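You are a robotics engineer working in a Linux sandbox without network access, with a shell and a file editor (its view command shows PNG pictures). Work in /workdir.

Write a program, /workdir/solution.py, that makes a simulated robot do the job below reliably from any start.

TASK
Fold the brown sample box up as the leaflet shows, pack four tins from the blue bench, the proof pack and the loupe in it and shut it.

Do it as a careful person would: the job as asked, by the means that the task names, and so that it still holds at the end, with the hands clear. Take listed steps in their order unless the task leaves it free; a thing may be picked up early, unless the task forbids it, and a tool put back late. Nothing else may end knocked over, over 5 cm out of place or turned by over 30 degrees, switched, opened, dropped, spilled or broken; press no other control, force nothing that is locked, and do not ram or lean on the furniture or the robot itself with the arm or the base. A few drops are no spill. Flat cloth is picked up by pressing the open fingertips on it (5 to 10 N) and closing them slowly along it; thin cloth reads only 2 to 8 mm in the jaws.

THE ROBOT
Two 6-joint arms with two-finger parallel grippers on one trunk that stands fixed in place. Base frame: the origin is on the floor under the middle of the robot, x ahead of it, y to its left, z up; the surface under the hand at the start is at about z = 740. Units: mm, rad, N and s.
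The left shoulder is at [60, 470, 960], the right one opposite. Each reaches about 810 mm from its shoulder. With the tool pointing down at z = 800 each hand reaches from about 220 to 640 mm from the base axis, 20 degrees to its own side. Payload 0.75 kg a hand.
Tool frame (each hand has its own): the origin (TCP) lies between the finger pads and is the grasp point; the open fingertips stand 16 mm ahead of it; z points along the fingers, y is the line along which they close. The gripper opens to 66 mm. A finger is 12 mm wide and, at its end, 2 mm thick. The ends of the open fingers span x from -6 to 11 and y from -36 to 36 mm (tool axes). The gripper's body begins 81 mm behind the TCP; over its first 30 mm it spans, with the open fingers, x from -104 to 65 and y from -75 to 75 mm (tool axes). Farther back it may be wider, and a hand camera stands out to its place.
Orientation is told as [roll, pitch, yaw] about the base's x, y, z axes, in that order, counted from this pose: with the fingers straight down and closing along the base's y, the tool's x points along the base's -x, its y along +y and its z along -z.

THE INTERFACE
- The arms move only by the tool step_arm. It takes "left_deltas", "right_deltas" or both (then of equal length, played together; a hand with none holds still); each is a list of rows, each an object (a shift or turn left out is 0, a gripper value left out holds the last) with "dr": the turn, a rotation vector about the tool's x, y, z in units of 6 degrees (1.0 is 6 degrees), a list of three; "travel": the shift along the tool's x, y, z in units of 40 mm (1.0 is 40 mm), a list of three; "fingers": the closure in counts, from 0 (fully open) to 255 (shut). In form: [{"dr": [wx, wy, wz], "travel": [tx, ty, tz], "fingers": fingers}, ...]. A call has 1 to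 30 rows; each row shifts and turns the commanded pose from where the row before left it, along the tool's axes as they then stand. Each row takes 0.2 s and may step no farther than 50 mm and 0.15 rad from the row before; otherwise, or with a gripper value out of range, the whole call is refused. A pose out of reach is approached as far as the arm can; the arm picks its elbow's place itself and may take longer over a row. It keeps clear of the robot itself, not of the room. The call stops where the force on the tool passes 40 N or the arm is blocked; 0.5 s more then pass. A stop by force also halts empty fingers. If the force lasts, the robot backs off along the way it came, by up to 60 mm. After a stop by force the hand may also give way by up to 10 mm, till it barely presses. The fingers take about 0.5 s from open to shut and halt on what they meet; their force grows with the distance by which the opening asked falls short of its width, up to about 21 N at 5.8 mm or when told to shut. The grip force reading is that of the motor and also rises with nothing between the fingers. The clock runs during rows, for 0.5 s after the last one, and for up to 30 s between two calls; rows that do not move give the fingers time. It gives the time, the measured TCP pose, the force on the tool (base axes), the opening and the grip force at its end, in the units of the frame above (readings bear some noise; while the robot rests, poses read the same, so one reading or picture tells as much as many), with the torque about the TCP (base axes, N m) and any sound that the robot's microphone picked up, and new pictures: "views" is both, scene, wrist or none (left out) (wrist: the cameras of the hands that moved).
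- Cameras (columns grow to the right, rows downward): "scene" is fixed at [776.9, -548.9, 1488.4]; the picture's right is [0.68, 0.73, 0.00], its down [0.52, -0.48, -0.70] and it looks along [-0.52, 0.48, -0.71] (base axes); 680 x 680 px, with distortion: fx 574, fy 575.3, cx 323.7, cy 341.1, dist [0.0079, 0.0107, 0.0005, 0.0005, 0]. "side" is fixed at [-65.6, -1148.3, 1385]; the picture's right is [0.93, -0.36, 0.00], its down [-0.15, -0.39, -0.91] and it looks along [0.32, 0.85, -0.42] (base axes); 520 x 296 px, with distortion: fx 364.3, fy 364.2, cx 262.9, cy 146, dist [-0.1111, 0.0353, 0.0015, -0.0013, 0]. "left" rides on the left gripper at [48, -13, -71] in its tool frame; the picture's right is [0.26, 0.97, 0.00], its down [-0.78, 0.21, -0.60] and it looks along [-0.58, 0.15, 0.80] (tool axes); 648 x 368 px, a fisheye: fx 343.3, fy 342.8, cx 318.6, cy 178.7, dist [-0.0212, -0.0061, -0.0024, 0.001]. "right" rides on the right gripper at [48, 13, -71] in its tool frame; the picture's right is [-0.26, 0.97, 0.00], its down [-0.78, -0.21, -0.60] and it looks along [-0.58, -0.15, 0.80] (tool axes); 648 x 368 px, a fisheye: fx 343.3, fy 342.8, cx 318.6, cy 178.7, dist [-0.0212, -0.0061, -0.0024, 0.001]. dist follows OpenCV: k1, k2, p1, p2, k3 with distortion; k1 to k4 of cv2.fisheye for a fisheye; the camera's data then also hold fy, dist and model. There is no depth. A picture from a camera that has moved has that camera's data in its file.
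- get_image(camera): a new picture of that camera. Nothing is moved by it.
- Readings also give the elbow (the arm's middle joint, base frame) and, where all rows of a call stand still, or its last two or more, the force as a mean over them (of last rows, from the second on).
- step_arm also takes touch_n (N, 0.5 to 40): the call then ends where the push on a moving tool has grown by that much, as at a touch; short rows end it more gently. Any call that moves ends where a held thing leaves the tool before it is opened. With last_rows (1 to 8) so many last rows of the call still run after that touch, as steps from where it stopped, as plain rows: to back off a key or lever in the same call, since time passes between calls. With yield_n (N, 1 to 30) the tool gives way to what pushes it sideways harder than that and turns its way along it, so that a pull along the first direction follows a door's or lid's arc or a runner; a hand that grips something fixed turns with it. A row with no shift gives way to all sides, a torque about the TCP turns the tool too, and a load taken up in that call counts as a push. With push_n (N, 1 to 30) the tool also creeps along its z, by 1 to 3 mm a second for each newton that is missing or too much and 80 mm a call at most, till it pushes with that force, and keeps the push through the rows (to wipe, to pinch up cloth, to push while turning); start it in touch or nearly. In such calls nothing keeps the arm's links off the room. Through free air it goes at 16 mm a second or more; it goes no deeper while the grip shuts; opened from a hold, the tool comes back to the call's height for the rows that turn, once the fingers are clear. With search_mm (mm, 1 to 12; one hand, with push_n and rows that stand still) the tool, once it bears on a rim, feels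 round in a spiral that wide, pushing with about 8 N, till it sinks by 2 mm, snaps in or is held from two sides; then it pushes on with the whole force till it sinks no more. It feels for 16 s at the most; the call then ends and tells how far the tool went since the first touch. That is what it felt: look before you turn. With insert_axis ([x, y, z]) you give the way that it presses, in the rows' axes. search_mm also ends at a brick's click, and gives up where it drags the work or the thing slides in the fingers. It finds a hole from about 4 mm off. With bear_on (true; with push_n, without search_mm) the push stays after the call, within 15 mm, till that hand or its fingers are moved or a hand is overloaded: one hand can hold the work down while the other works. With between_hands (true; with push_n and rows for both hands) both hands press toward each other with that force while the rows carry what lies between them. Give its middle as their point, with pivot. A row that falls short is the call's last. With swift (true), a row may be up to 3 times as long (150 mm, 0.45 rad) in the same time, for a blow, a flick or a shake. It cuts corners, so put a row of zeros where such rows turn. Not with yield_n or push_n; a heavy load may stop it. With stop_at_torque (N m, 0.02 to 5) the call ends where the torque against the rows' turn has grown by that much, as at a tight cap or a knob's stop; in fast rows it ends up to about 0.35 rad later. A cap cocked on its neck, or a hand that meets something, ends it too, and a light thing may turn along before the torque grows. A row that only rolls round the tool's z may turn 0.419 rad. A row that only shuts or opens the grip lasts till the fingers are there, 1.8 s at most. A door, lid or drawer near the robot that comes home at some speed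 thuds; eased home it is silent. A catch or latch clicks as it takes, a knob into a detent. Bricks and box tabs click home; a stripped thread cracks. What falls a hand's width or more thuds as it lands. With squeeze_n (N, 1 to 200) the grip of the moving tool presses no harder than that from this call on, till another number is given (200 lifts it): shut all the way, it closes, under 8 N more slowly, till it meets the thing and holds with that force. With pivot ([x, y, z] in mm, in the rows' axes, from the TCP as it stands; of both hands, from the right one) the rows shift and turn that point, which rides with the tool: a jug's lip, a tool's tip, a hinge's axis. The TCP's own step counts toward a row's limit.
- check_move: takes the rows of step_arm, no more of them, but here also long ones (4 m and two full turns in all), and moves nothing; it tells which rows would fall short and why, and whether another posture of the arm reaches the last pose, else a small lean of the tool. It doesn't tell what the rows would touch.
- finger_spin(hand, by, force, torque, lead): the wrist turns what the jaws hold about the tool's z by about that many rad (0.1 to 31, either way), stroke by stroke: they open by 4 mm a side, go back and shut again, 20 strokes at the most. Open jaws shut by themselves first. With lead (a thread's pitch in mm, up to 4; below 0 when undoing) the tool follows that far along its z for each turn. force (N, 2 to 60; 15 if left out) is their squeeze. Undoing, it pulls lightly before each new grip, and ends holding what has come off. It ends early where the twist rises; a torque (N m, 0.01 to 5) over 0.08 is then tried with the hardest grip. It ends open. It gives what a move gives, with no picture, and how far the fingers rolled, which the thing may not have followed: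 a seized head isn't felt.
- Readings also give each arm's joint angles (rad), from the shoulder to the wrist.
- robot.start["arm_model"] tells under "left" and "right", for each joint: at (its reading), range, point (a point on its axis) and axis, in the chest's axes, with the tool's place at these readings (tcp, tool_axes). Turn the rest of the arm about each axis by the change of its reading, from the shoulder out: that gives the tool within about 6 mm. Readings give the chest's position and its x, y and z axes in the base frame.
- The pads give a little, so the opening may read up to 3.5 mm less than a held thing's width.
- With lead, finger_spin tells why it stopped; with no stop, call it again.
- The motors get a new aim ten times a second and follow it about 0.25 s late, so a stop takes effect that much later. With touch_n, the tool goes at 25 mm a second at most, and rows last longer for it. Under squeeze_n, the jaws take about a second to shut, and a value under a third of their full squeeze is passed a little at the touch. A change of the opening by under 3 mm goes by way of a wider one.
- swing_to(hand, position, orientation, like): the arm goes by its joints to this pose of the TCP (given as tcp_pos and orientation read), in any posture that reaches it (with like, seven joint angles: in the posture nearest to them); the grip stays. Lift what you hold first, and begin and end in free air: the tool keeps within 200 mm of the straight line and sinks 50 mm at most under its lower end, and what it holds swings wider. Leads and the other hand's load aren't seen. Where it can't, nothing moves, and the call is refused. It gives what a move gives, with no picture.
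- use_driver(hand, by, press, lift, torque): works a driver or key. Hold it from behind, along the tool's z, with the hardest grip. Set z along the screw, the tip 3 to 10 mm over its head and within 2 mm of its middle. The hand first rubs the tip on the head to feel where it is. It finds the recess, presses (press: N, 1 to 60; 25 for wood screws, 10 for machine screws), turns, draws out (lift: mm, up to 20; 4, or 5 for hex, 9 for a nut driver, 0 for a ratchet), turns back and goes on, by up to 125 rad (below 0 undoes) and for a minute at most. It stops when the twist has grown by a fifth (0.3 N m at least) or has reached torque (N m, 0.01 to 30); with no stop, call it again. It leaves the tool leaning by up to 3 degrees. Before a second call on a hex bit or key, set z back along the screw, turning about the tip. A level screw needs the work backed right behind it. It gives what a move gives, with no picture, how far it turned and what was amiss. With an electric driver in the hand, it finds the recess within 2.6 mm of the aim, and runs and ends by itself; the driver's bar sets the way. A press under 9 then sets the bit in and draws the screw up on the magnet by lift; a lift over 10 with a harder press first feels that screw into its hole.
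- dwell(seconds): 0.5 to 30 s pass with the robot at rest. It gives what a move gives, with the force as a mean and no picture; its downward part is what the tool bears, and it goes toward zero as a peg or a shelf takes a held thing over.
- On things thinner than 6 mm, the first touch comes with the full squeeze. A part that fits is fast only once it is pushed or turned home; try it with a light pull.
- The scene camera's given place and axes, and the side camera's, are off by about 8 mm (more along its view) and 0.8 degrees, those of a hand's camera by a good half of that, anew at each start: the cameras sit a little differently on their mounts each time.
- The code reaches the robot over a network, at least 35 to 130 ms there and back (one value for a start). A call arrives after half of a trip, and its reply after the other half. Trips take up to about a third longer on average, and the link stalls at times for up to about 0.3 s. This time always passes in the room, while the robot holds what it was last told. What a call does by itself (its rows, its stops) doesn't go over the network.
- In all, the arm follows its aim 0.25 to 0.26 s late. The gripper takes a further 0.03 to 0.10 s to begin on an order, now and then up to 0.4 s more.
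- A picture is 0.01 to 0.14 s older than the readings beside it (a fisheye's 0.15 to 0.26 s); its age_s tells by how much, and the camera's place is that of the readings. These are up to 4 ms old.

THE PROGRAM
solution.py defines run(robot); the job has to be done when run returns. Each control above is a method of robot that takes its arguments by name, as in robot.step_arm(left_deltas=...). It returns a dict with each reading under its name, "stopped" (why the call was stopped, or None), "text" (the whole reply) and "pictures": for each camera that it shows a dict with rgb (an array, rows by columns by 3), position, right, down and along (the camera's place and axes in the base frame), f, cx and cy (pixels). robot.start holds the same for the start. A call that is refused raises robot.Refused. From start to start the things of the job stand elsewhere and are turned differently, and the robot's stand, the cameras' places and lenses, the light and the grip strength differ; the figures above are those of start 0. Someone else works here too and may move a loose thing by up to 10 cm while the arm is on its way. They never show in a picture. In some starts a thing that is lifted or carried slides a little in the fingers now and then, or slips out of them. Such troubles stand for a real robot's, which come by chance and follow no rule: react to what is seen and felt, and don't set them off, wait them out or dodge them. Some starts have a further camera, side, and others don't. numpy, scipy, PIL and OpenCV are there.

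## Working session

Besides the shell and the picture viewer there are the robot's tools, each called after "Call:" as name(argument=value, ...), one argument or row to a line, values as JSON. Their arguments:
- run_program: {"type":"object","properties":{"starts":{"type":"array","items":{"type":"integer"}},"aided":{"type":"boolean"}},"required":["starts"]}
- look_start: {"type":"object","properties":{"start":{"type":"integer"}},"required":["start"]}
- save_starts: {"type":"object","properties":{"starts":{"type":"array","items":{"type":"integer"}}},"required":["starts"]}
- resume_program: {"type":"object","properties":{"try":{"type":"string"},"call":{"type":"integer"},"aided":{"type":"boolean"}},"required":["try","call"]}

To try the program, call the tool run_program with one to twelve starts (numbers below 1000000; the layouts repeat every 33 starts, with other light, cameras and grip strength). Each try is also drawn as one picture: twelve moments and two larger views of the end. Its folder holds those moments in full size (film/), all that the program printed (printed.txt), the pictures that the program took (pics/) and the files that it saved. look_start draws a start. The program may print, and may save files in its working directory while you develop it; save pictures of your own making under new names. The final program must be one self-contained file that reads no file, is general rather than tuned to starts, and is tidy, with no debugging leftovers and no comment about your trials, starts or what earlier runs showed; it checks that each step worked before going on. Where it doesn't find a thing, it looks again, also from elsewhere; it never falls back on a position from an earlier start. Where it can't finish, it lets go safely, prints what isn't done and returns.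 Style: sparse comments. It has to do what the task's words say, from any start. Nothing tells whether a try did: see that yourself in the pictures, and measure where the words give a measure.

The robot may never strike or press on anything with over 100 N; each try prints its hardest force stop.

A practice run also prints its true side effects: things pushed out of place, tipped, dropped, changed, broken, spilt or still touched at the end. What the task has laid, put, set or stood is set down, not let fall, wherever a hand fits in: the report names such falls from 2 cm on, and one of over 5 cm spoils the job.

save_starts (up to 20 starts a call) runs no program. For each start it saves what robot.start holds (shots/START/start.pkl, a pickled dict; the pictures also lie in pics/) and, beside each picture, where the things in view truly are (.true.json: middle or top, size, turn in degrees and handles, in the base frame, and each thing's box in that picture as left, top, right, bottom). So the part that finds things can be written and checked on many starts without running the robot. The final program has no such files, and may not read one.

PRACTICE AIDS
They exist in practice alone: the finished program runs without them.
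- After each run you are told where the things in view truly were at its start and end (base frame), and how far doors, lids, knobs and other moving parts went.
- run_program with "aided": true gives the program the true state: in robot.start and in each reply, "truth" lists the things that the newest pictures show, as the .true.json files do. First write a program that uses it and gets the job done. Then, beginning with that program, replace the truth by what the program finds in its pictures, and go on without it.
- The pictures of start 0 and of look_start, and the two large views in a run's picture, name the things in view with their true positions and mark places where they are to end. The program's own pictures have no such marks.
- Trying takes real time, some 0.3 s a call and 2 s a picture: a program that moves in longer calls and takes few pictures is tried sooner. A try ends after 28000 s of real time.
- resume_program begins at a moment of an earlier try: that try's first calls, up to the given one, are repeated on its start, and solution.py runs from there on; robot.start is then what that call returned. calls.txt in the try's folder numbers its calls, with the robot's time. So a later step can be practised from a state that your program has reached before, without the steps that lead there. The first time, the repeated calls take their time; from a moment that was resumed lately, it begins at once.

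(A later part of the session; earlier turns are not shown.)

```bash
cd /workdir && for f in e13 e14 e15 e16 e17 e18 e19 e20 e21 e22 e23 e24 e25 e26; do echo "#### $f"; cat exp/$f.py; done; cat mk.sh dry.sh
```

```text
#### e13
def script(g):
    h='right';g.locate()
    g.flap('right',[96.3,-30],[1,0,0],44.3,[0,1,0],hold=12,top=146,hard=(10,16))
    g.flap('right',[-96.3,-30],[-1,0,0],44.3,[0,1,0],hold=12,top=146,hard=(10,))
    g.ear('right',-1,-1);g.ear('right',1,-1);g.locate()
    g.unpin('left',30);g.pin('left',[0,68],[0,-1,0],45)
    R=g.flap(h,[-10,-81.5],[0,-1,0],93.3,[1,0,0],tilt=0,top=88,push=4,lift=1,release=False);g.locate()
    jaw(g,h,[(-85,60,-5,40),(-85,42,0,10)],side=-1,hold=1,views='both');g.show(h)
    pt=lambda th,r=40:(-81.5-r*np.cos(np.radians(th))+1.4*np.sin(np.radians(th)),1.4+r*np.sin(np.radians(th))+1.4*np.cos(np.radians(th)))
    jaw(g,h,[(*pt(th),l,10) for th,l in((70,10),(45,20),(15,30))],want=[0,-2,-2]);g.show(h)
    g.wait(5)
    jaw(g,h,[(*pt(45),10,10)],want=[0,0,0]);g.show(h)
    jaw(g,h,[(-95,70,5,30),(-95,105,0,30)],step=10);g.show(h,'rest')
    jaw(g,h,[(-125,105,-15,66),(-125,70,-15,66)],step=12);g.show(h)
    for key in((-85,76,-15,66),(-56,70,-15,66),(-47,58,-15,66),(-46,46,-15,66),(-47,42,-10,37),(-54,30,-5,31),(-62,22,0,22),(-72,18,0,11)):
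        jaw(g,h,[key],views='both' if key[3] in(37,) else None);g.show(h)
    g.move(h,opening=0,hold=3,views='both');g.show(h)
    g.move(h,opening=40,hold=3);g.show(h)
    jaw(g,h,[(-50,90,0,66)],step=15,views='both');g.show(h)
#### e14
def script(g):
    h='right'
    for key in((-85,79,-15,66),(-53,72,-15,66),(-43,60,-15,66),(-40,46,-15,66),(-41,36,-8,43),(-46,26,-4,38),(-54,18,0,30),(-62,13,0,21),(-72,11,0,11)):
        jaw(g,h,[key]);g.show(h)
    g.move(h,opening=0,hold=3,views='both');g.show(h)
    g.move(h,opening=40,hold=3);g.show(h)
    jaw(g,h,[(-50,90,0,66)],step=15,views='both');g.show(h)
#### e15
def script(g):
    h='right'
    for key in((-85,79,-15,66),(-53,72,-15,66),(-43,60,-15,66),(-40,46,-15,66),(-41,36,-8,43),(-46,26,-4,38),(-53,16,0,31),(-56,7,0,27)):
        jaw(g,h,[key])
    g.show(h)
    jaw(g,h,[(-72,7,0,11)]);g.show(h)
    g.move(h,opening=0,hold=3);g.show(h)
    for k in range(2):
        g.move(h,opening=24,hold=2);g.show(h)
        g.move(h,opening=0,hold=3);g.show(h)
    g.look()
    g.move(h,opening=40,hold=3);g.show(h)
    jaw(g,h,[(-50,90,0,66)],step=15,views='both');g.show(h)
#### e16
def script(g):
    h='right'
    R=tool(X);g.tip[h]=TIP
    g.to(h,tool(Y),[0,-76,70],opening=0);R=tool(Y)
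    g.to(h,R,[0,-76,49],step=5);g.show(h)
    for f in(6,12,18,24,30):
        g.to(h,R,want=[0,0,-f],hold=4);g.show(h,f)
        print([l for l in g.reply['text'].split('\n') if not l.startswith(('left','right','chest','time'))])
    g.unpin(h,40);g.show(h);g.look()
#### e17
def ang(g,name):
    for t in g.reply['truth']:
        if t['name']=='brown sample box '+name: g.ang[name]=t['now']
    return g.ang.get(name,0.)
def dirv(deg): return np.array([0,np.cos(np.radians(deg)),np.sin(np.radians(deg))])
def wingpose(g,h,s,bw,lid,phi,along=104,r=21,sign=1,back=0):
    d=dirv(bw+lid);m=dirv(bw+lid+90);f=np.radians(phi)
    w=s*X*np.cos(f)+m*np.sin(f);n=-s*X*np.sin(f)+m*np.cos(f)
    t=np.radians(np.interp(phi,[50,135],[0,28]));R=aimv(-d*np.cos(t)-w*np.sin(t),n*sign)
    p=np.array([s*92.1,81.5,1.4])+45*dirv(bw)+along*d+r*w
    g.tip[h]=TIP
    return g.P(h,p-R[:,2]*back,R)
def wing(g,s,top,sign,hold=5):
    h='left';bw,lid=ang(g,'back wall'),ang(g,'lid');P=lambda phi,**k:wingpose(g,h,s,bw,lid,phi,sign=sign,**k)
    g.move(h,P(0,back=110),opening=66);g.move(h,P(0),step=15);g.show(h,'at')
    g.move(h,opening=0,hold=2);g.show(h,'grip')
    g.move(h,*[P(f) for f in range(15,91,15)]);g.show(h,90)
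    g.move(h,*[P(f) for f in np.linspace(90,top,4)[1:]],hold=1,views='both');g.show(h,'top')
    g.wait(hold)
    g.move(h,*[P(f) for f in np.linspace(top,80,4)[1:]]);g.move(h,opening=30,hold=2);g.move(h,P(80,back=110));g.show(h,'rest')
def script(g):
    h='right';g.locate();g.tip[h]=TIP;R=tool(X)
    g.to(h,R,[0,-78.2,75],opening=40);g.to(h,R,[0,-78.2,15],step=12);g.move(h,opening=0,hold=2);g.press(h,[0,0,-8]);g.show(h)
    h='left';g.unpin(h)
    g.ear(h,-1,1);g.ear(h,1,1);g.locate()
    R=g.flap(h,[0,81.5],[0,1,0],233.5,[1,0,0],tilt=0,top=98,push=3,lift=.5,release=False,hold=3);g.look();g.show(h)
    arc=lambda th,r:np.array([0,81.5,1.4])+r*dirv(th)
    g.to(h,R,arc(75,224),arc(55,224),arc(42,228),arc(45,270),want=[0,0,0]);g.look();g.show(h,'rest')
    wing(g,1,120,SG[0])
    wing(g,-1,140,SG[1]);g.look()
SG=(-1,-1)
#### e18
def ang(g,name):
    for t in g.reply['truth']:
        if t['name']=='brown sample box '+name: g.ang[name]=t['now']
    return g.ang.get(name,0.)
def dirv(deg): return np.array([0,np.cos(np.radians(deg)),np.sin(np.radians(deg))])
def wingpose(g,h,s,bw,lid,phi,along=104,r=21,sign=1,back=0):
    d=dirv(bw+lid);m=dirv(bw+lid+90);f=np.radians(phi)
    w=s*X*np.cos(f)+m*np.sin(f);n=-s*X*np.sin(f)+m*np.cos(f)
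    t=np.radians(np.interp(phi,[50,135],[0,28]));R=aimv(-d*np.cos(t)-w*np.sin(t),n*sign)
    p=np.array([s*92.1,81.5,1.4])+45*dirv(bw)+along*d+r*w
    g.tip[h]=TIP
    return g.P(h,p-R[:,2]*back,R)
def wing(g,s,top,sign,hold=5):
    h='left';bw,lid=ang(g,'back wall'),ang(g,'lid');P=lambda phi,**k:wingpose(g,h,s,bw,lid,phi,sign=sign,**k)
    g.move(h,P(0,back=110),opening=66);g.move(h,P(0),step=15);g.show(h,'at')
    g.move(h,opening=0,hold=2);g.show(h,'grip')
    g.move(h,*[P(f) for f in range(15,91,15)]);g.show(h,90)
    g.move(h,*[P(f) for f in np.linspace(90,top,4)[1:]],hold=1,views='both');g.show(h,'top')
    g.wait(hold)
    g.move(h,*[P(f) for f in np.linspace(top,80,4)[1:]]);g.move(h,opening=30,hold=2);g.move(h,P(80,back=110));g.show(h,'rest')
MOCK={'back wall':48}
def ear2(g,h,su,sv,sign,top=112,tilt=20,first=0,hold=0):
    def P(phi,up=0):
        f=np.radians(phi);w=np.array([-su*np.sin(f),sv*np.cos(f),0]);t=np.radians(np.interp(phi,[90,150],[tilt,-8]))
        R=aimv(-Z*np.cos(t)-w*np.sin(t),np.cross(Z,w)*sign);g.tip[h]=TIP
        return g.P(h,np.array([su*96.3,sv*78.2,27+up])+w*42,R)
    g.move(h,P(first,45),opening=40);g.move(h,P(first),step=15);g.move(h,opening=0,hold=2);g.show(h,'grip')
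    g.move(h,*[P(f) for f in np.linspace(first,top,9)[1:]],hold=1);g.show(h,'top');g.wait(hold)
    g.move(h,*[P(f) for f in np.linspace(top,top*.58,5)[1:]]);g.move(h,opening=25,hold=1);g.move(h,P(top*.58,45));g.show(h,'rest')
def tipat(g,h):
    p,R=g.arms[h].pose;return g.B.T@(p+R@g.tip[h]-g.c)-Z*g.z0[h]
def anchor(g,h,R,p):
    a=g.arms[h];a.goal=g.P(h,p,R);a.q_goal=inverse(h,a.goal[0]+a.trim,a.goal[1],near=a.q_goal)
def slide(g,h,R,e,out,push,start):
    g.to(h,R,e+out*start+Z*6,step=4,want=0*Z,hold=1)
    for _ in range(3):
        miss=e+out*start+Z*6-tipat(g,h)
        if np.linalg.norm(miss)<1.2: break
        g.arms[h].trim+=g.B@miss*.7;g.move(h,hold=1)
    g.to(h,R,e+out*start,step=3,want=-2*Z,hold=1)
    p=tipat(g,h);z0=p[2];down=1;log=[((p-e)@out,p[2])]
    for k in range(7):
        a=np.r_[p[:2],z0];anchor(g,h,R,a)
        g.to(h,R,a-out*1.5,want=-push*out-down*Z,hold=1)
        q=tipat(g,h);gap=(q-e)@out;log.append((gap,q[2]));z0=min(z0,q[2])
        if q[2]>z0+.9: down+=1.5
        elif (p-q)@out<.5:
            if gap<2: break
            down-=1.5
        p=q
    print('  slide',np.round(log,1).tolist(),down,g.arms[h].trim.round(1))
    return np.r_[q[:2],z0]
def catch(g,h,R,e,out,push=5,strokes=2):
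    g.to(h,R,e+out*7+Z*75,opening=66);g.to(h,R,e+out*6+Z*14,step=12)
    for k in range(strokes):
        p=slide(g,h,R,e,out,push,5 if k==0 else 3);anchor(g,h,R,p)
        g.to(h,R,p+Z*7,step=3,want=-push*out+Z,hold=1);q=tipat(g,h);print('  lifted',((q-e)@out).round(1),q[2].round(1))
def script(g):
    h='left';g.press('right',[0,0,-20]);g.locate();ear2(g,h,1,1,-1,155,15,54,8);g.press('right',[0,0,0]);g.move('right',opening=40,hold=2);g.unpin('right');g.pin('right',[0,-78.2],Y,35,12,48.2);g.show('right');ear2(g,h,-1,1,1,155,0,53,8);g.unpin('right',40);grab(g);R=tool(X,0,Y,10);g.tip[h]=np.array([2.5,33,16.])
    g.press('right',[0,3.5,-20]);g.locate();catch(g,h,R,Y*315,Y,6,1);g.show(h)
    arc=lambda th,r:np.array([0,81.5,1.4])+r*dirv(th)
    g.to(h,R,arc(10,229),arc(20,228),arc(30,227),step=8,want=[0,-5,0]);g.show(h)
    g.to(h,R,arc(45,224),arc(60,220),step=8,want=[0,-2,0]);g.show(h)
    g.to(h,R,arc(75,215),arc(88,215),arc(100,215),step=12,want=[0,-1,0],hold=1);g.wait(3);g.look();g.show(h)
    g.to(h,R,arc(75,215),arc(55,220),arc(42,228),arc(45,270),want=[0,0,0]);g.look();g.show(h,'rest')
    assert ang(g,'back wall')>30
    wing(g,1,120,-1)
    wing(g,-1,140,-1);g.look()
def grab(g):
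    h='right';g.locate();g.tip[h]=TIP;R=tool(X)
    g.to(h,R,[0,-78.2,80],opening=40);g.to(h,R,[0,-78.2,15],step=12);g.move(h,opening=0,hold=2)
#### e19
def ang(g,name):
    for t in g.reply['truth']:
        if t['name']=='brown sample box '+name: g.ang[name]=t['now']
    return g.ang.get(name,0.)
def dirv(deg): return np.array([0,np.cos(np.radians(deg)),np.sin(np.radians(deg))])
def wingpose(g,h,s,bw,lid,phi,along=104,r=21,sign=1,back=0):
    d=dirv(bw+lid);m=dirv(bw+lid+90);f=np.radians(phi)
    w=s*X*np.cos(f)+m*np.sin(f);n=-s*X*np.sin(f)+m*np.cos(f)
    t=np.radians(np.interp(phi,[50,135],[0,28]));R=aimv(-d*np.cos(t)-w*np.sin(t),n*sign)
    p=np.array([s*92.1,81.5,1.4])+45*dirv(bw)+along*d+r*w
    g.tip[h]=TIP
    return g.P(h,p-R[:,2]*back,R)
def wing(g,s,top,sign,hold=5):
    h='left';bw,lid=ang(g,'back wall'),ang(g,'lid');P=lambda phi,**k:wingpose(g,h,s,bw,lid,phi,sign=sign,**k)
    g.move(h,P(0,back=110),opening=66);g.move(h,P(0),step=15);g.show(h,'at')
    g.move(h,opening=0,hold=2);g.show(h,'grip')
    g.move(h,*[P(f) for f in range(15,91,15)]);g.show(h,90)
    g.move(h,*[P(f) for f in np.linspace(90,top,4)[1:]],hold=1,views='both');g.show(h,'top')
    g.wait(hold)
    g.move(h,*[P(f) for f in np.linspace(top,80,4)[1:]]);g.move(h,opening=30,hold=2);g.move(h,P(80,back=110));g.show(h,'rest')
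MOCK={'back wall':48}
def ear2(g,h,su,sv,sign,top=112,tilt=20,first=0,hold=0):
    def P(phi,up=0):
        f=np.radians(phi);w=np.array([-su*np.sin(f),sv*np.cos(f),0]);t=np.radians(np.interp(phi,[90,150],[tilt,-8]))
        R=aimv(-Z*np.cos(t)-w*np.sin(t),np.cross(Z,w)*sign);g.tip[h]=TIP
        return g.P(h,np.array([su*96.3,sv*78.2,27+up])+w*42,R)
    g.move(h,P(first,45),opening=40);g.move(h,P(first),step=15);g.move(h,opening=0,hold=2);g.show(h,'grip')
    g.move(h,*[P(f) for f in np.linspace(first,top,9)[1:]],hold=1);g.show(h,'top');g.wait(hold)
    g.move(h,*[P(f) for f in np.linspace(top,top*.58,5)[1:]]);g.move(h,opening=25,hold=1);g.move(h,P(top*.58,45));g.show(h,'rest')
def tipat(g,h):
    p,R=g.arms[h].pose;return g.B.T@(p+R@g.tip[h]-g.c)-Z*g.z0[h]
def anchor(g,h,R,p):
    a=g.arms[h];a.goal=g.P(h,p,R);a.q_goal=inverse(h,a.goal[0]+a.trim,a.goal[1],near=a.q_goal)
def slide(g,h,R,e,out,push,start):
    g.to(h,R,e+out*start+Z*6,step=4,want=0*Z,hold=1)
    for _ in range(3):
        miss=e+out*start+Z*6-tipat(g,h)
        if np.linalg.norm(miss)<1.2: break
        g.arms[h].trim+=g.B@miss*.7;g.move(h,hold=1)
    g.to(h,R,e+out*start,step=3,want=-2*Z,hold=1)
    p=tipat(g,h);z0=p[2];down=1;log=[((p-e)@out,p[2])]
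    for k in range(7):
        a=np.r_[p[:2],z0];anchor(g,h,R,a)
        g.to(h,R,a-out*1.5,want=-push*out-down*Z,hold=1)
        q=tipat(g,h);gap=(q-e)@out;log.append((gap,q[2]));z0=min(z0,q[2])
        if q[2]>z0+.9: down+=1.5
        elif (p-q)@out<.5:
            if gap<2: break
            down-=1.5
        p=q
    print('  slide',np.round(log,1).tolist(),down,g.arms[h].trim.round(1))
    return np.r_[q[:2],z0]
def catch(g,h,R,e,out,push=5,strokes=2):
    g.to(h,R,e+out*7+Z*75,opening=66);g.to(h,R,e+out*6+Z*14,step=12)
    for k in range(strokes):
        p=slide(g,h,R,e,out,push,5 if k==0 else 3);anchor(g,h,R,p)
        g.to(h,R,p+Z*7,step=3,want=-push*out+Z,hold=1);q=tipat(g,h);print('  lifted',((q-e)@out).round(1),q[2].round(1))
def script(g):
    h='right';g.locate();g.tip[h]=TIP;g.press(h,[0,0,-3])
    def tilt(d):
        M=rot(X*np.radians(d));g.to('right',M@tool(X),np.array([0,-83,0])+M@[0,4.8,15],step=3,hold=2)
    l='left';R=tool(X,0,Y,45);g.tip[l]=np.array([2.5,33,16.])
    g.to(l,R,[0,340,110],opening=66);g.to(l,R,[0,340,20])
    tilt(15);g.look();print([(t['name'][17:],t.get('now'),t['centre']) for t in g.reply['truth'] if 'lid' in t['name'] or 'back wall' in t['name']]);g.show(h)
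    g.to(l,R,[0,300,8],step=8);tilt(0);g.press(h,[0,0,-15]);g.look();g.show(l)
    arc=lambda th,r:np.array([0,81.5,1.4])+r*dirv(th)
    for th,lean in((15,45),(30,45),(45,40),(60,30),(80,15),(100,5)):
        g.to(l,tool(X,0,Y,lean),arc(th,205),step=10,views='both');g.show(l,th);print(ang(g,'back wall'),ang(g,'lid'),ang(g,'lid flap'))
#### e20
def ang(g,name):
    for t in g.reply['truth']:
        if t['name']=='brown sample box lid' and 'pivot' in t:
            p=g.B.T@(np.array(t['centre'])-g.c)-[0,81.5,1.4];l=np.radians(t['now'])
            g.ang['back wall']=np.degrees(np.arctan2(p[2],p[1])-np.arctan2(76.6*np.sin(l),45+76.6*np.cos(l)));g.ang['lid']=t['now']
    for t in g.reply['truth']:
        if t['name']=='brown sample box '+name: g.ang[name]=t['now']
    return g.ang.get(name,0.)
def dirv(deg): return np.array([0,np.cos(np.radians(deg)),np.sin(np.radians(deg))])
def wingpose(g,h,s,bw,lid,phi,along=104,r=21,sign=1,back=0):
    d=dirv(bw+lid);m=dirv(bw+lid+90);f=np.radians(phi)
    w=s*X*np.cos(f)+m*np.sin(f);n=-s*X*np.sin(f)+m*np.cos(f)
    t=np.radians(np.interp(phi,[50,135],[0,28]));R=aimv(-d*np.cos(t)-w*np.sin(t),n*sign)
    p=np.array([s*92.1,81.5,1.4])+45*dirv(bw)+along*d+r*w
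    g.tip[h]=TIP
    return g.P(h,p-R[:,2]*back,R)
def wing(g,s,top,sign,hold=5):
    h='left';bw,lid=ang(g,'back wall'),ang(g,'lid');P=lambda phi,**k:wingpose(g,h,s,bw,lid,phi,sign=sign,**k)
    g.move(h,P(0,back=110),opening=66);g.move(h,P(0),step=15);g.show(h,'at')
    g.move(h,opening=0,hold=2);g.show(h,'grip')
    g.move(h,*[P(f) for f in range(15,91,15)]);g.show(h,90)
    g.move(h,*[P(f) for f in np.linspace(90,top,4)[1:]],hold=1,views='both');g.show(h,'top')
    g.wait(hold)
    g.move(h,*[P(f) for f in np.linspace(top,80,4)[1:]]);g.move(h,opening=30,hold=2);g.move(h,P(80,back=110));g.show(h,'rest')
MOCK={'back wall':48}
def ear2(g,h,su,sv,sign,top=112,tilt=20,first=0,hold=0):
    def P(phi,up=0):
        f=np.radians(phi);w=np.array([-su*np.sin(f),sv*np.cos(f),0]);t=np.radians(np.interp(phi,[90,150],[tilt,-8]))
        R=aimv(-Z*np.cos(t)-w*np.sin(t),np.cross(Z,w)*sign);g.tip[h]=TIP
        return g.P(h,np.array([su*96.3,sv*78.2,27+up])+w*42,R)
    g.move(h,P(first,45),opening=40);g.move(h,P(first),step=15);g.move(h,opening=0,hold=2);g.show(h,'grip')
    g.move(h,*[P(f) for f in np.linspace(first,top,9)[1:]],hold=1);g.show(h,'top');g.wait(hold)
    g.move(h,*[P(f) for f in np.linspace(top,top*.58,5)[1:]]);g.move(h,opening=25,hold=1);g.move(h,P(top*.58,45));g.show(h,'rest')
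def tipat(g,h):
    p,R=g.arms[h].pose;return g.B.T@(p+R@g.tip[h]-g.c)-Z*g.z0[h]
def anchor(g,h,R,p):
    a=g.arms[h];a.goal=g.P(h,p,R);a.q_goal=inverse(h,a.goal[0]+a.trim,a.goal[1],near=a.q_goal)
def slide(g,h,R,e,out,push,start):
    g.to(h,R,e+out*start+Z*6,step=4,want=0*Z,hold=1)
< truncated lines 266-681 >
...)-g.c)-[0,81.5,1.4];l=np.radians(t['now'])
            g.ang['back wall']=np.degrees(np.arctan2(p[2],p[1])-np.arctan2(76.6*np.sin(l),45+76.6*np.cos(l)));g.ang['lid']=t['now']
    for t in g.reply['truth']:
        if t['name']=='brown sample box '+name: g.ang[name]=t['now']
    return g.ang.get(name,0.)
def dirv(deg): return np.array([0,np.cos(np.radians(deg)),np.sin(np.radians(deg))])
def wingpose(g,h,s,bw,lid,phi,along=104,r=21,sign=1,back=0):
    d=dirv(bw+lid);m=dirv(bw+lid+90);f=np.radians(phi)
    w=s*X*np.cos(f)+m*np.sin(f);n=-s*X*np.sin(f)+m*np.cos(f)
    t=np.radians(np.interp(phi,[50,135],[0,28]));R=aimv(-d*np.cos(t)-w*np.sin(t),n*sign)
    p=np.array([s*92.1,81.5,1.4])+45*dirv(bw)+along*d+r*w
    g.tip[h]=TIP
    return g.P(h,p-R[:,2]*back,R)
def wing(g,s,top,sign,hold=5):
    h='left';bw,lid=ang(g,'back wall'),ang(g,'lid');P=lambda phi,**k:wingpose(g,h,s,bw,lid,phi,sign=sign,**k)
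    g.move(h,P(0,back=110),opening=66);g.move(h,P(0),step=15);g.show(h,'at')
    g.move(h,opening=0,hold=2);g.show(h,'grip')
    g.move(h,*[P(f) for f in range(15,91,15)]);g.show(h,90)
    g.move(h,*[P(f) for f in np.linspace(90,top,4)[1:]],hold=1,views='both');g.show(h,'top')
    g.wait(hold)
    g.move(h,*[P(f) for f in np.linspace(top,80,4)[1:]]);g.move(h,opening=30,hold=2);g.move(h,P(80,back=110));g.show(h,'rest')
MOCK={'back wall':48}
def ear2(g,h,su,sv,sign,top=112,tilt=20,first=0,hold=0):
    def P(phi,up=0):
        f=np.radians(phi);w=np.array([-su*np.sin(f),sv*np.cos(f),0]);t=np.radians(np.interp(phi,[90,150],[tilt,-8]))
        R=aimv(-Z*np.cos(t)-w*np.sin(t),np.cross(Z,w)*sign);g.tip[h]=TIP
        return g.P(h,np.array([su*96.3,sv*78.2,27+up])+w*42,R)
    g.move(h,P(first,45),opening=40);g.move(h,P(first),step=15);g.move(h,opening=0,hold=2);g.show(h,'grip')
    g.move(h,*[P(f) for f in np.linspace(first,top,9)[1:]],hold=1);g.show(h,'top');g.wait(hold)
    g.move(h,*[P(f) for f in np.linspace(top,top*.58,5)[1:]]);g.move(h,opening=25,hold=1);g.move(h,P(top*.58,45));g.show(h,'rest')
def tipat(g,h):
    p,R=g.arms[h].pose;return g.B.T@(p+R@g.tip[h]-g.c)-Z*g.z0[h]
def anchor(g,h,R,p):
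    a=g.arms[h];a.goal=g.P(h,p,R);a.q_goal=inverse(h,a.goal[0]+a.trim,a.goal[1],near=a.q_goal)
def slide(g,h,R,e,out,push,start):
    g.to(h,R,e+out*start+Z*6,step=4,want=0*Z,hold=1)
    for _ in range(3):
        miss=e+out*start+Z*6-tipat(g,h)
        if np.linalg.norm(miss)<1.2: break
        g.arms[h].trim+=g.B@miss*.7;g.move(h,hold=1)
    g.to(h,R,e+out*start,step=3,want=-2*Z,hold=1)
    p=tipat(g,h);z0=p[2];down=1;log=[((p-e)@out,p[2])]
    for k in range(7):
        a=np.r_[p[:2],z0];anchor(g,h,R,a)
        g.to(h,R,a-out*1.5,want=-push*out-down*Z,hold=1)
        q=tipat(g,h);gap=(q-e)@out;log.append((gap,q[2]));z0=min(z0,q[2])
        if q[2]>z0+.9: down+=1.5
        elif (p-q)@out<.5:
            if gap<2: break
            down-=1.5
        p=q
    print('  slide',np.round(log,1).tolist(),down,g.arms[h].trim.round(1))
    return np.r_[q[:2],z0]
def catch(g,h,R,e,out,push=5,strokes=2):
    g.to(h,R,e+out*7+Z*75,opening=66);g.to(h,R,e+out*6+Z*14,step=12)
    for k in range(strokes):
        p=slide(g,h,R,e,out,push,5 if k==0 else 3);anchor(g,h,R,p)
        g.to(h,R,p+Z*7,step=3,want=-push*out+Z,hold=1);q=tipat(g,h);print('  lifted',((q-e)@out).round(1),q[2].round(1))

def lidshow(g,tag=''):
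    g.show('left',tag);print('     bw %.0f lid %.0f'%(ang(g,'back wall'),ang(g,'lid')))
def flappose(g,h,bw,lid,phi,r=8,back=0,u=0):
    p=np.array([u,81.5,1.4])+45*dirv(bw)+153.2*dirv(bw+lid)+(r+back)*dirv(bw+lid+phi);g.tip[h]=TIP
    return g.P(h,p,tool(X,0,Y,90-bw-lid-phi))
def lidflap(g,top,low=15,hold=5):
    h='left';bw=ang(g,'back wall');P=lambda b,phi,**k:flappose(g,h,b,0,phi,**k)
    g.move(h,P(bw,0,back=70),opening=66);g.move(h,P(bw,0),step=15);g.move(h,opening=0,hold=2);lidshow(g,'grip')
    g.move(h,*[P(bw+(low-bw)*t,top*t) for t in np.linspace(0,1,10)[1:]],hold=1,views='both');lidshow(g,'top');g.wait(hold)
    g.move(h,*[P(low+(bw-4-low)*t,top*(1-.42*t)) for t in np.linspace(0,1,5)[1:]]);g.move(h,opening=40,hold=2);g.move(h,P(bw-4,top*.58,back=70),views='both');lidshow(g,'rest')
def lidpt(al,a=100,bw=90):
    b=min(al,bw);p=np.array([0,81.5,1.4])+45*dirv(b)+a*dirv(al)-1.4*dirv(al+90);return p[1],p[2]
def corner(g,h,al,beta,uA,a,swing,dip,ysign,lift=0):
    """tip A on the lid at (uA,a); the other tip lies 'swing' degrees round from the front towards +u, 'dip' under the lid"""
    d,N=dirv(al),dirv(al-90);sw,dp=np.radians([swing,dip]);b=(d*np.cos(sw)+X*np.sin(sw))*np.cos(dp)-N*np.sin(dp)
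    z=-dirv(beta);R=aimv(z-b*(z@b),-b*ysign)
    g.tip[h]=np.array([2.5,33*ysign,16.])
    return g.P(h,np.array([uA,81.5,46.4])+a*d+(1.4+lift+6*abs(R[:,0]@N))*N,R)
def both(g,keys,step=6,hold=0,**k):
    P={h:[] for h in HANDS};at={h:g.arms[h].goal for h in HANDS}
    for key in keys:
        n=max(len(line(at[h],p,step)) for h,p in zip(HANDS,key))
        for h,p in zip(HANDS,key): P[h]+=[blend(at[h],p,(i+1)/n) for i in range(n)];at[h]=p
    g.follow({h:P[h]+[at[h]]*hold for h in HANDS},**k)
def pack(g,h,xy,uv,yaw=None,width=43):
    a=g.arms[h];xy=np.r_[xy,0.];r=xy-shoulder(h)*[1,1,0]
    ahead=unit(r)
    if yaw is not None: ahead=rot(Z*np.radians(yaw))@X;ahead*=np.sign(ahead@r)
    tilt=np.degrees(np.arcsin(np.clip((np.linalg.norm(r)-545)/216,0,1)))
    R=tool(ahead,tilt);at=lambda p,R,z:(p*[1,1,0]+Z*(740+g.z0[h]+z)-R@[2.5,0,11],R)
    g.move(h,at(xy,R,170),opening=66);g.move(h,at(xy,R,35));g.settle(h);g.move(h,at(xy,R,11),step=10);g.move(h,opening=0,hold=3);print('grip',a.opening)
    to=g.c+g.B@np.r_[uv,0.];Q=tool(g.B@X if yaw is not None else g.B@[1,SIGN[h],0],tilt)
    g.move(h,at(xy,R,100),at(xy*.7+to*.3-X*30,R,190 if h=='left' else 100),at(to-X*20,Q,130),at(to,Q,70));g.move(h,at(to,Q,30),step=12);g.settle(h);g.move(h,at(to,Q,13),step=6,hold=1);g.move(h,opening=width+8,hold=3);g.move(h,at(to,Q,70),step=12);g.move(h,at(to-X*20,Q,150))
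def script(g):
    h,r=HANDS;g.locate()
    for a in g.arms.values(): a.read(g.reply);a.halted();a.rest()
    g.to(h,tool(X),[0,260,230],opening=66);b=24
    g.pin('right',[10,-78.2],Y,40,12,48.2)
    jaw(g,h,[(300,200,20,66),(*lidpt(b-5,190),45,66)],u=-10,step=25)
    jaw(g,h,[(*lidpt(b-5,125),45,66)],u=-10,step=15)
    jaw(g,h,[(*lidpt(40,125),45,66)],u=-10,step=12)
    jaw(g,h,[(*lidpt(a,125),45,66) for a in(55,70,85,100,115,131)],u=38,step=12);g.locate()
    L=lambda al,inset,a=95,sw=90,dip=20:corner(g,h,al,np.interp(al,[131,153],[41,50]),31.5-inset,a,sw,dip,1)
    Q=lambda al,inset,lift=2:corner(g,r,al,np.interp(al,[131,152],[85,100]),-31.5+inset,105,-90,20,-1,lift)
    g.move(h,L(131,-7,125,0,-8),L(131,-7,120,45,-8),L(131,-12,110,90,-8),L(131,-12),views='scene');lidshow(g,'L')
    g.press(r,[0,0,0]);g.to(r,tool(Y,40),[0,-120,75]);g.to(r,tool(Y,10),[-70,-120,190]);g.move(r,Q(131,-12,50));g.move(r,Q(131,-12),step=10,views='scene');g.show(r);g.locate()
    g.arms[h].want=-3*X;g.arms[r].want=3*X
    both(g,[(L(131,4),Q(131,4))],hold=1,views='scene');lidshow(g,'in');g.show(r)
    both(g,[(L(a,4),Q(a,4)) for a in(138,146,153)],views='scene');lidshow(g,'down');g.show(r)
    g.arms[h].want=0*X;g.arms[r].want=0*X
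    both(g,[(L(153,-10),Q(153,-10))]);g.move(r,Q(153,-10,60));g.locate()
    g.move(h,corner(g,h,153,50,41.5,95,90,20,1,25),step=5,views='scene');lidshow(g,'free')
#### e26
def ang(g,name):
    for t in g.reply['truth']:
        if t['name']=='brown sample box lid' and 'pivot' in t:
            p=g.B.T@(np.array(t['centre'])-g.c)-[0,81.5,1.4];l=np.radians(t['now'])
            g.ang['back wall']=np.degrees(np.arctan2(p[2],p[1])-np.arctan2(76.6*np.sin(l),45+76.6*np.cos(l)));g.ang['lid']=t['now']
    for t in g.reply['truth']:
        if t['name']=='brown sample box '+name: g.ang[name]=t['now']
    return g.ang.get(name,0.)
def dirv(deg): return np.array([0,np.cos(np.radians(deg)),np.sin(np.radians(deg))])
def wingpose(g,h,s,bw,lid,phi,along=104,r=21,sign=1,back=0):
    d=dirv(bw+lid);m=dirv(bw+lid+90);f=np.radians(phi)
    w=s*X*np.cos(f)+m*np.sin(f);n=-s*X*np.sin(f)+m*np.cos(f)
    t=np.radians(np.interp(phi,[50,135],[0,28]));R=aimv(-d*np.cos(t)-w*np.sin(t),n*sign)
    p=np.array([s*92.1,81.5,1.4])+45*dirv(bw)+along*d+r*w
    g.tip[h]=TIP
    return g.P(h,p-R[:,2]*back,R)
def wing(g,s,top,sign,hold=5):
    h='left';bw,lid=ang(g,'back wall'),ang(g,'lid');P=lambda phi,**k:wingpose(g,h,s,bw,lid,phi,sign=sign,**k)
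    g.move(h,P(0,back=110),opening=66);g.move(h,P(0),step=15);g.show(h,'at')
    g.move(h,opening=0,hold=2);g.show(h,'grip')
    g.move(h,*[P(f) for f in range(15,91,15)]);g.show(h,90)
    g.move(h,*[P(f) for f in np.linspace(90,top,4)[1:]],hold=1,views='both');g.show(h,'top')
    g.wait(hold)
    g.move(h,*[P(f) for f in np.linspace(top,80,4)[1:]]);g.move(h,opening=30,hold=2);g.move(h,P(80,back=110));g.show(h,'rest')
MOCK={'back wall':48}
def ear2(g,h,su,sv,sign,top=112,tilt=20,first=0,hold=0):
    def P(phi,up=0):
        f=np.radians(phi);w=np.array([-su*np.sin(f),sv*np.cos(f),0]);t=np.radians(np.interp(phi,[90,150],[tilt,-8]))
        R=aimv(-Z*np.cos(t)-w*np.sin(t),np.cross(Z,w)*sign);g.tip[h]=TIP
        return g.P(h,np.array([su*96.3,sv*78.2,27+up])+w*42,R)
    g.move(h,P(first,45),opening=40);g.move(h,P(first),step=15);g.move(h,opening=0,hold=2);g.show(h,'grip')
    g.move(h,*[P(f) for f in np.linspace(first,top,9)[1:]],hold=1);g.show(h,'top');g.wait(hold)
    g.move(h,*[P(f) for f in np.linspace(top,top*.58,5)[1:]]);g.move(h,opening=25,hold=1);g.move(h,P(top*.58,45));g.show(h,'rest')
def tipat(g,h):
    p,R=g.arms[h].pose;return g.B.T@(p+R@g.tip[h]-g.c)-Z*g.z0[h]
def anchor(g,h,R,p):
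    a=g.arms[h];a.goal=g.P(h,p,R);a.q_goal=inverse(h,a.goal[0]+a.trim,a.goal[1],near=a.q_goal)
def slide(g,h,R,e,out,push,start):
    g.to(h,R,e+out*start+Z*6,step=4,want=0*Z,hold=1)
    for _ in range(3):
        miss=e+out*start+Z*6-tipat(g,h)
        if np.linalg.norm(miss)<1.2: break
        g.arms[h].trim+=g.B@miss*.7;g.move(h,hold=1)
    g.to(h,R,e+out*start,step=3,want=-2*Z,hold=1)
    p=tipat(g,h);z0=p[2];down=1;log=[((p-e)@out,p[2])]
    for k in range(7):
        a=np.r_[p[:2],z0];anchor(g,h,R,a)
        g.to(h,R,a-out*1.5,want=-push*out-down*Z,hold=1)
        q=tipat(g,h);gap=(q-e)@out;log.append((gap,q[2]));z0=min(z0,q[2])
        if q[2]>z0+.9: down+=1.5
        elif (p-q)@out<.5:
            if gap<2: break
            down-=1.5
        p=q
    print('  slide',np.round(log,1).tolist(),down,g.arms[h].trim.round(1))
    return np.r_[q[:2],z0]
def catch(g,h,R,e,out,push=5,strokes=2):
    g.to(h,R,e+out*7+Z*75,opening=66);g.to(h,R,e+out*6+Z*14,step=12)
    for k in range(strokes):
        p=slide(g,h,R,e,out,push,5 if k==0 else 3);anchor(g,h,R,p)
        g.to(h,R,p+Z*7,step=3,want=-push*out+Z,hold=1);q=tipat(g,h);print('  lifted',((q-e)@out).round(1),q[2].round(1))

def lidshow(g,tag=''):
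    g.show('left',tag);print('     bw %.0f lid %.0f'%(ang(g,'back wall'),ang(g,'lid')))
def flappose(g,h,bw,lid,phi,r=8,back=0,u=0):
    p=np.array([u,81.5,1.4])+45*dirv(bw)+153.2*dirv(bw+lid)+(r+back)*dirv(bw+lid+phi);g.tip[h]=TIP
    return g.P(h,p,tool(X,0,Y,90-bw-lid-phi))
def lidflap(g,top,low=15,hold=5):
    h='left';bw=ang(g,'back wall');P=lambda b,phi,**k:flappose(g,h,b,0,phi,**k)
    g.move(h,P(bw,0,back=70),opening=66);g.move(h,P(bw,0),step=15);g.move(h,opening=0,hold=2);lidshow(g,'grip')
    g.move(h,*[P(bw+(low-bw)*t,top*t) for t in np.linspace(0,1,10)[1:]],hold=1,views='both');lidshow(g,'top');g.wait(hold)
    g.move(h,*[P(low+(bw-4-low)*t,top*(1-.42*t)) for t in np.linspace(0,1,5)[1:]]);g.move(h,opening=40,hold=2);g.move(h,P(bw-4,top*.58,back=70),views='both');lidshow(g,'rest')
def lidpt(al,a=100,bw=90):
    b=min(al,bw);p=np.array([0,81.5,1.4])+45*dirv(b)+a*dirv(al)-1.4*dirv(al+90);return p[1],p[2]
def corner(g,h,al,beta,uA,a,swing,dip,ysign,lift=0):
    """tip A on the lid at (uA,a); the other tip lies 'swing' degrees round from the front towards +u, 'dip' under the lid"""
    d,N=dirv(al),dirv(al-90);sw,dp=np.radians([swing,dip]);b=(d*np.cos(sw)+X*np.sin(sw))*np.cos(dp)-N*np.sin(dp)
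    z=-dirv(beta);R=aimv(z-b*(z@b),-b*ysign)
    g.tip[h]=np.array([2.5,33*ysign,16.])
    return g.P(h,np.array([uA,81.5,46.4])+a*d+(1.4+lift+6*abs(R[:,0]@N))*N,R)
def both(g,keys,step=6,hold=0,**k):
    P={h:[] for h in HANDS};at={h:g.arms[h].goal for h in HANDS}
    for key in keys:
        n=max(len(line(at[h],p,step)) for h,p in zip(HANDS,key))
        for h,p in zip(HANDS,key): P[h]+=[blend(at[h],p,(i+1)/n) for i in range(n)];at[h]=p
    g.follow({h:P[h]+[at[h]]*hold for h in HANDS},**k)
def pack(g,h,xy,uv,yaw=None,width=43):
    a=g.arms[h];xy=np.r_[xy,0.];r=xy-shoulder(h)*[1,1,0]
    ahead=unit(r)
    if yaw is not None: ahead=rot(Z*np.radians(yaw))@X;ahead*=np.sign(ahead@r)
    tilt=np.degrees(np.arcsin(np.clip((np.linalg.norm(r)-545)/216,0,1)))
    R=tool(ahead,tilt);at=lambda p,R,z:(p*[1,1,0]+Z*(740+g.z0[h]+z)-R@[2.5,0,11],R)
    g.move(h,at(xy,R,170),opening=66);g.move(h,at(xy,R,35));g.settle(h);g.move(h,at(xy,R,11),step=10);g.move(h,opening=0,hold=3);print('grip',a.opening)
    to=g.c+g.B@np.r_[uv,0.];Q=tool(g.B@X if yaw is not None else g.B@[1,SIGN[h],0],tilt)
    g.move(h,at(xy,R,100),at(xy*.7+to*.3-X*30,R,190 if h=='left' else 100),at(to-X*20,Q,130),at(to,Q,70));g.move(h,at(to,Q,30),step=12);g.settle(h);g.move(h,at(to,Q,13),step=6,hold=1);g.move(h,opening=width+8,hold=3);g.move(h,at(to,Q,70),step=12);g.move(h,at(to-X*20,Q,150))
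def script(g):
    h,r=HANDS;g.locate()
    Q=lambda al,inset,lift=0,dip=18,u=-30:corner(g,r,al,al-80,u,92-inset,0,dip,-1,lift)
    g.move(r,Q(151,-22,60));g.move(r,Q(151,-22,20),step=10);g.settle(r);g.move(r,Q(155,-22),step=6,views='scene');g.show(r);g.locate()
    g.tip[h]=np.array([8.5,0,16.]);R=tool(Y,-40)
    a=g.arms[h];g.move(h,(a.goal[0]-a.goal[1][:,2]*40,a.goal[1]));g.to(h,R,[40,90,110],[0,115,70]);g.to(h,R,[-30,100,27],step=12);g.settle(h);g.look();g.locate();lidshow(g,'free')
    g.to(h,R,[-30,83,27],step=4)
    g.arms[h].want=-1.5*Y;g.arms[r].want=1.5*Y
    g.move(r,Q(158,-18),Q(159,2),step=5,hold=1,views='scene');g.show(r,'in')
    g.move(r,Q(166,2),Q(171,2),step=5,views='scene');g.show(r,'down')
    g.arms[h].want=0*Y;g.arms[r].want=0*Y
    g.move(r,Q(172,-3,0,-5),Q(180,-3,0,-10),step=5);g.show(r,'shut');g.press(r,[0,0,-8],views='scene');g.show(r,'press');g.wait(15)
    g.unpin(r,130);g.to(h,R,[0,130,60]);g.look();g.show(r,'free');g.wait(20);g.to(r,g.B.T@g.arms[r].goal[1],[0,-200,230],views='scene');g.show(r,'end')
# mk.sh script [run call]
python3 - "$@" <<'P'
import sys,glob,pickle,base64
st='STATE=None\n'
if len(sys.argv)>2:
    S=pickle.load(open(glob.glob(f'runs/{int(sys.argv[2]):03d}_*/states.pkl')[0],'rb'))[int(sys.argv[3])]
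    st=f'STATE=pickle.loads(base64.b64decode({base64.b64encode(pickle.dumps(S))!r}))\n'
open('solution.py','w').write(''.join(open(f).read() for f in('src/kin.py','src/arms.py','exp/dev.py',sys.argv[1]))+st)
P
date +%T
python3 mock.py 2>&1 | grep -A1 'in script\|Trouble:\|dry\|Error' | cut -c1-170 | head -8
```

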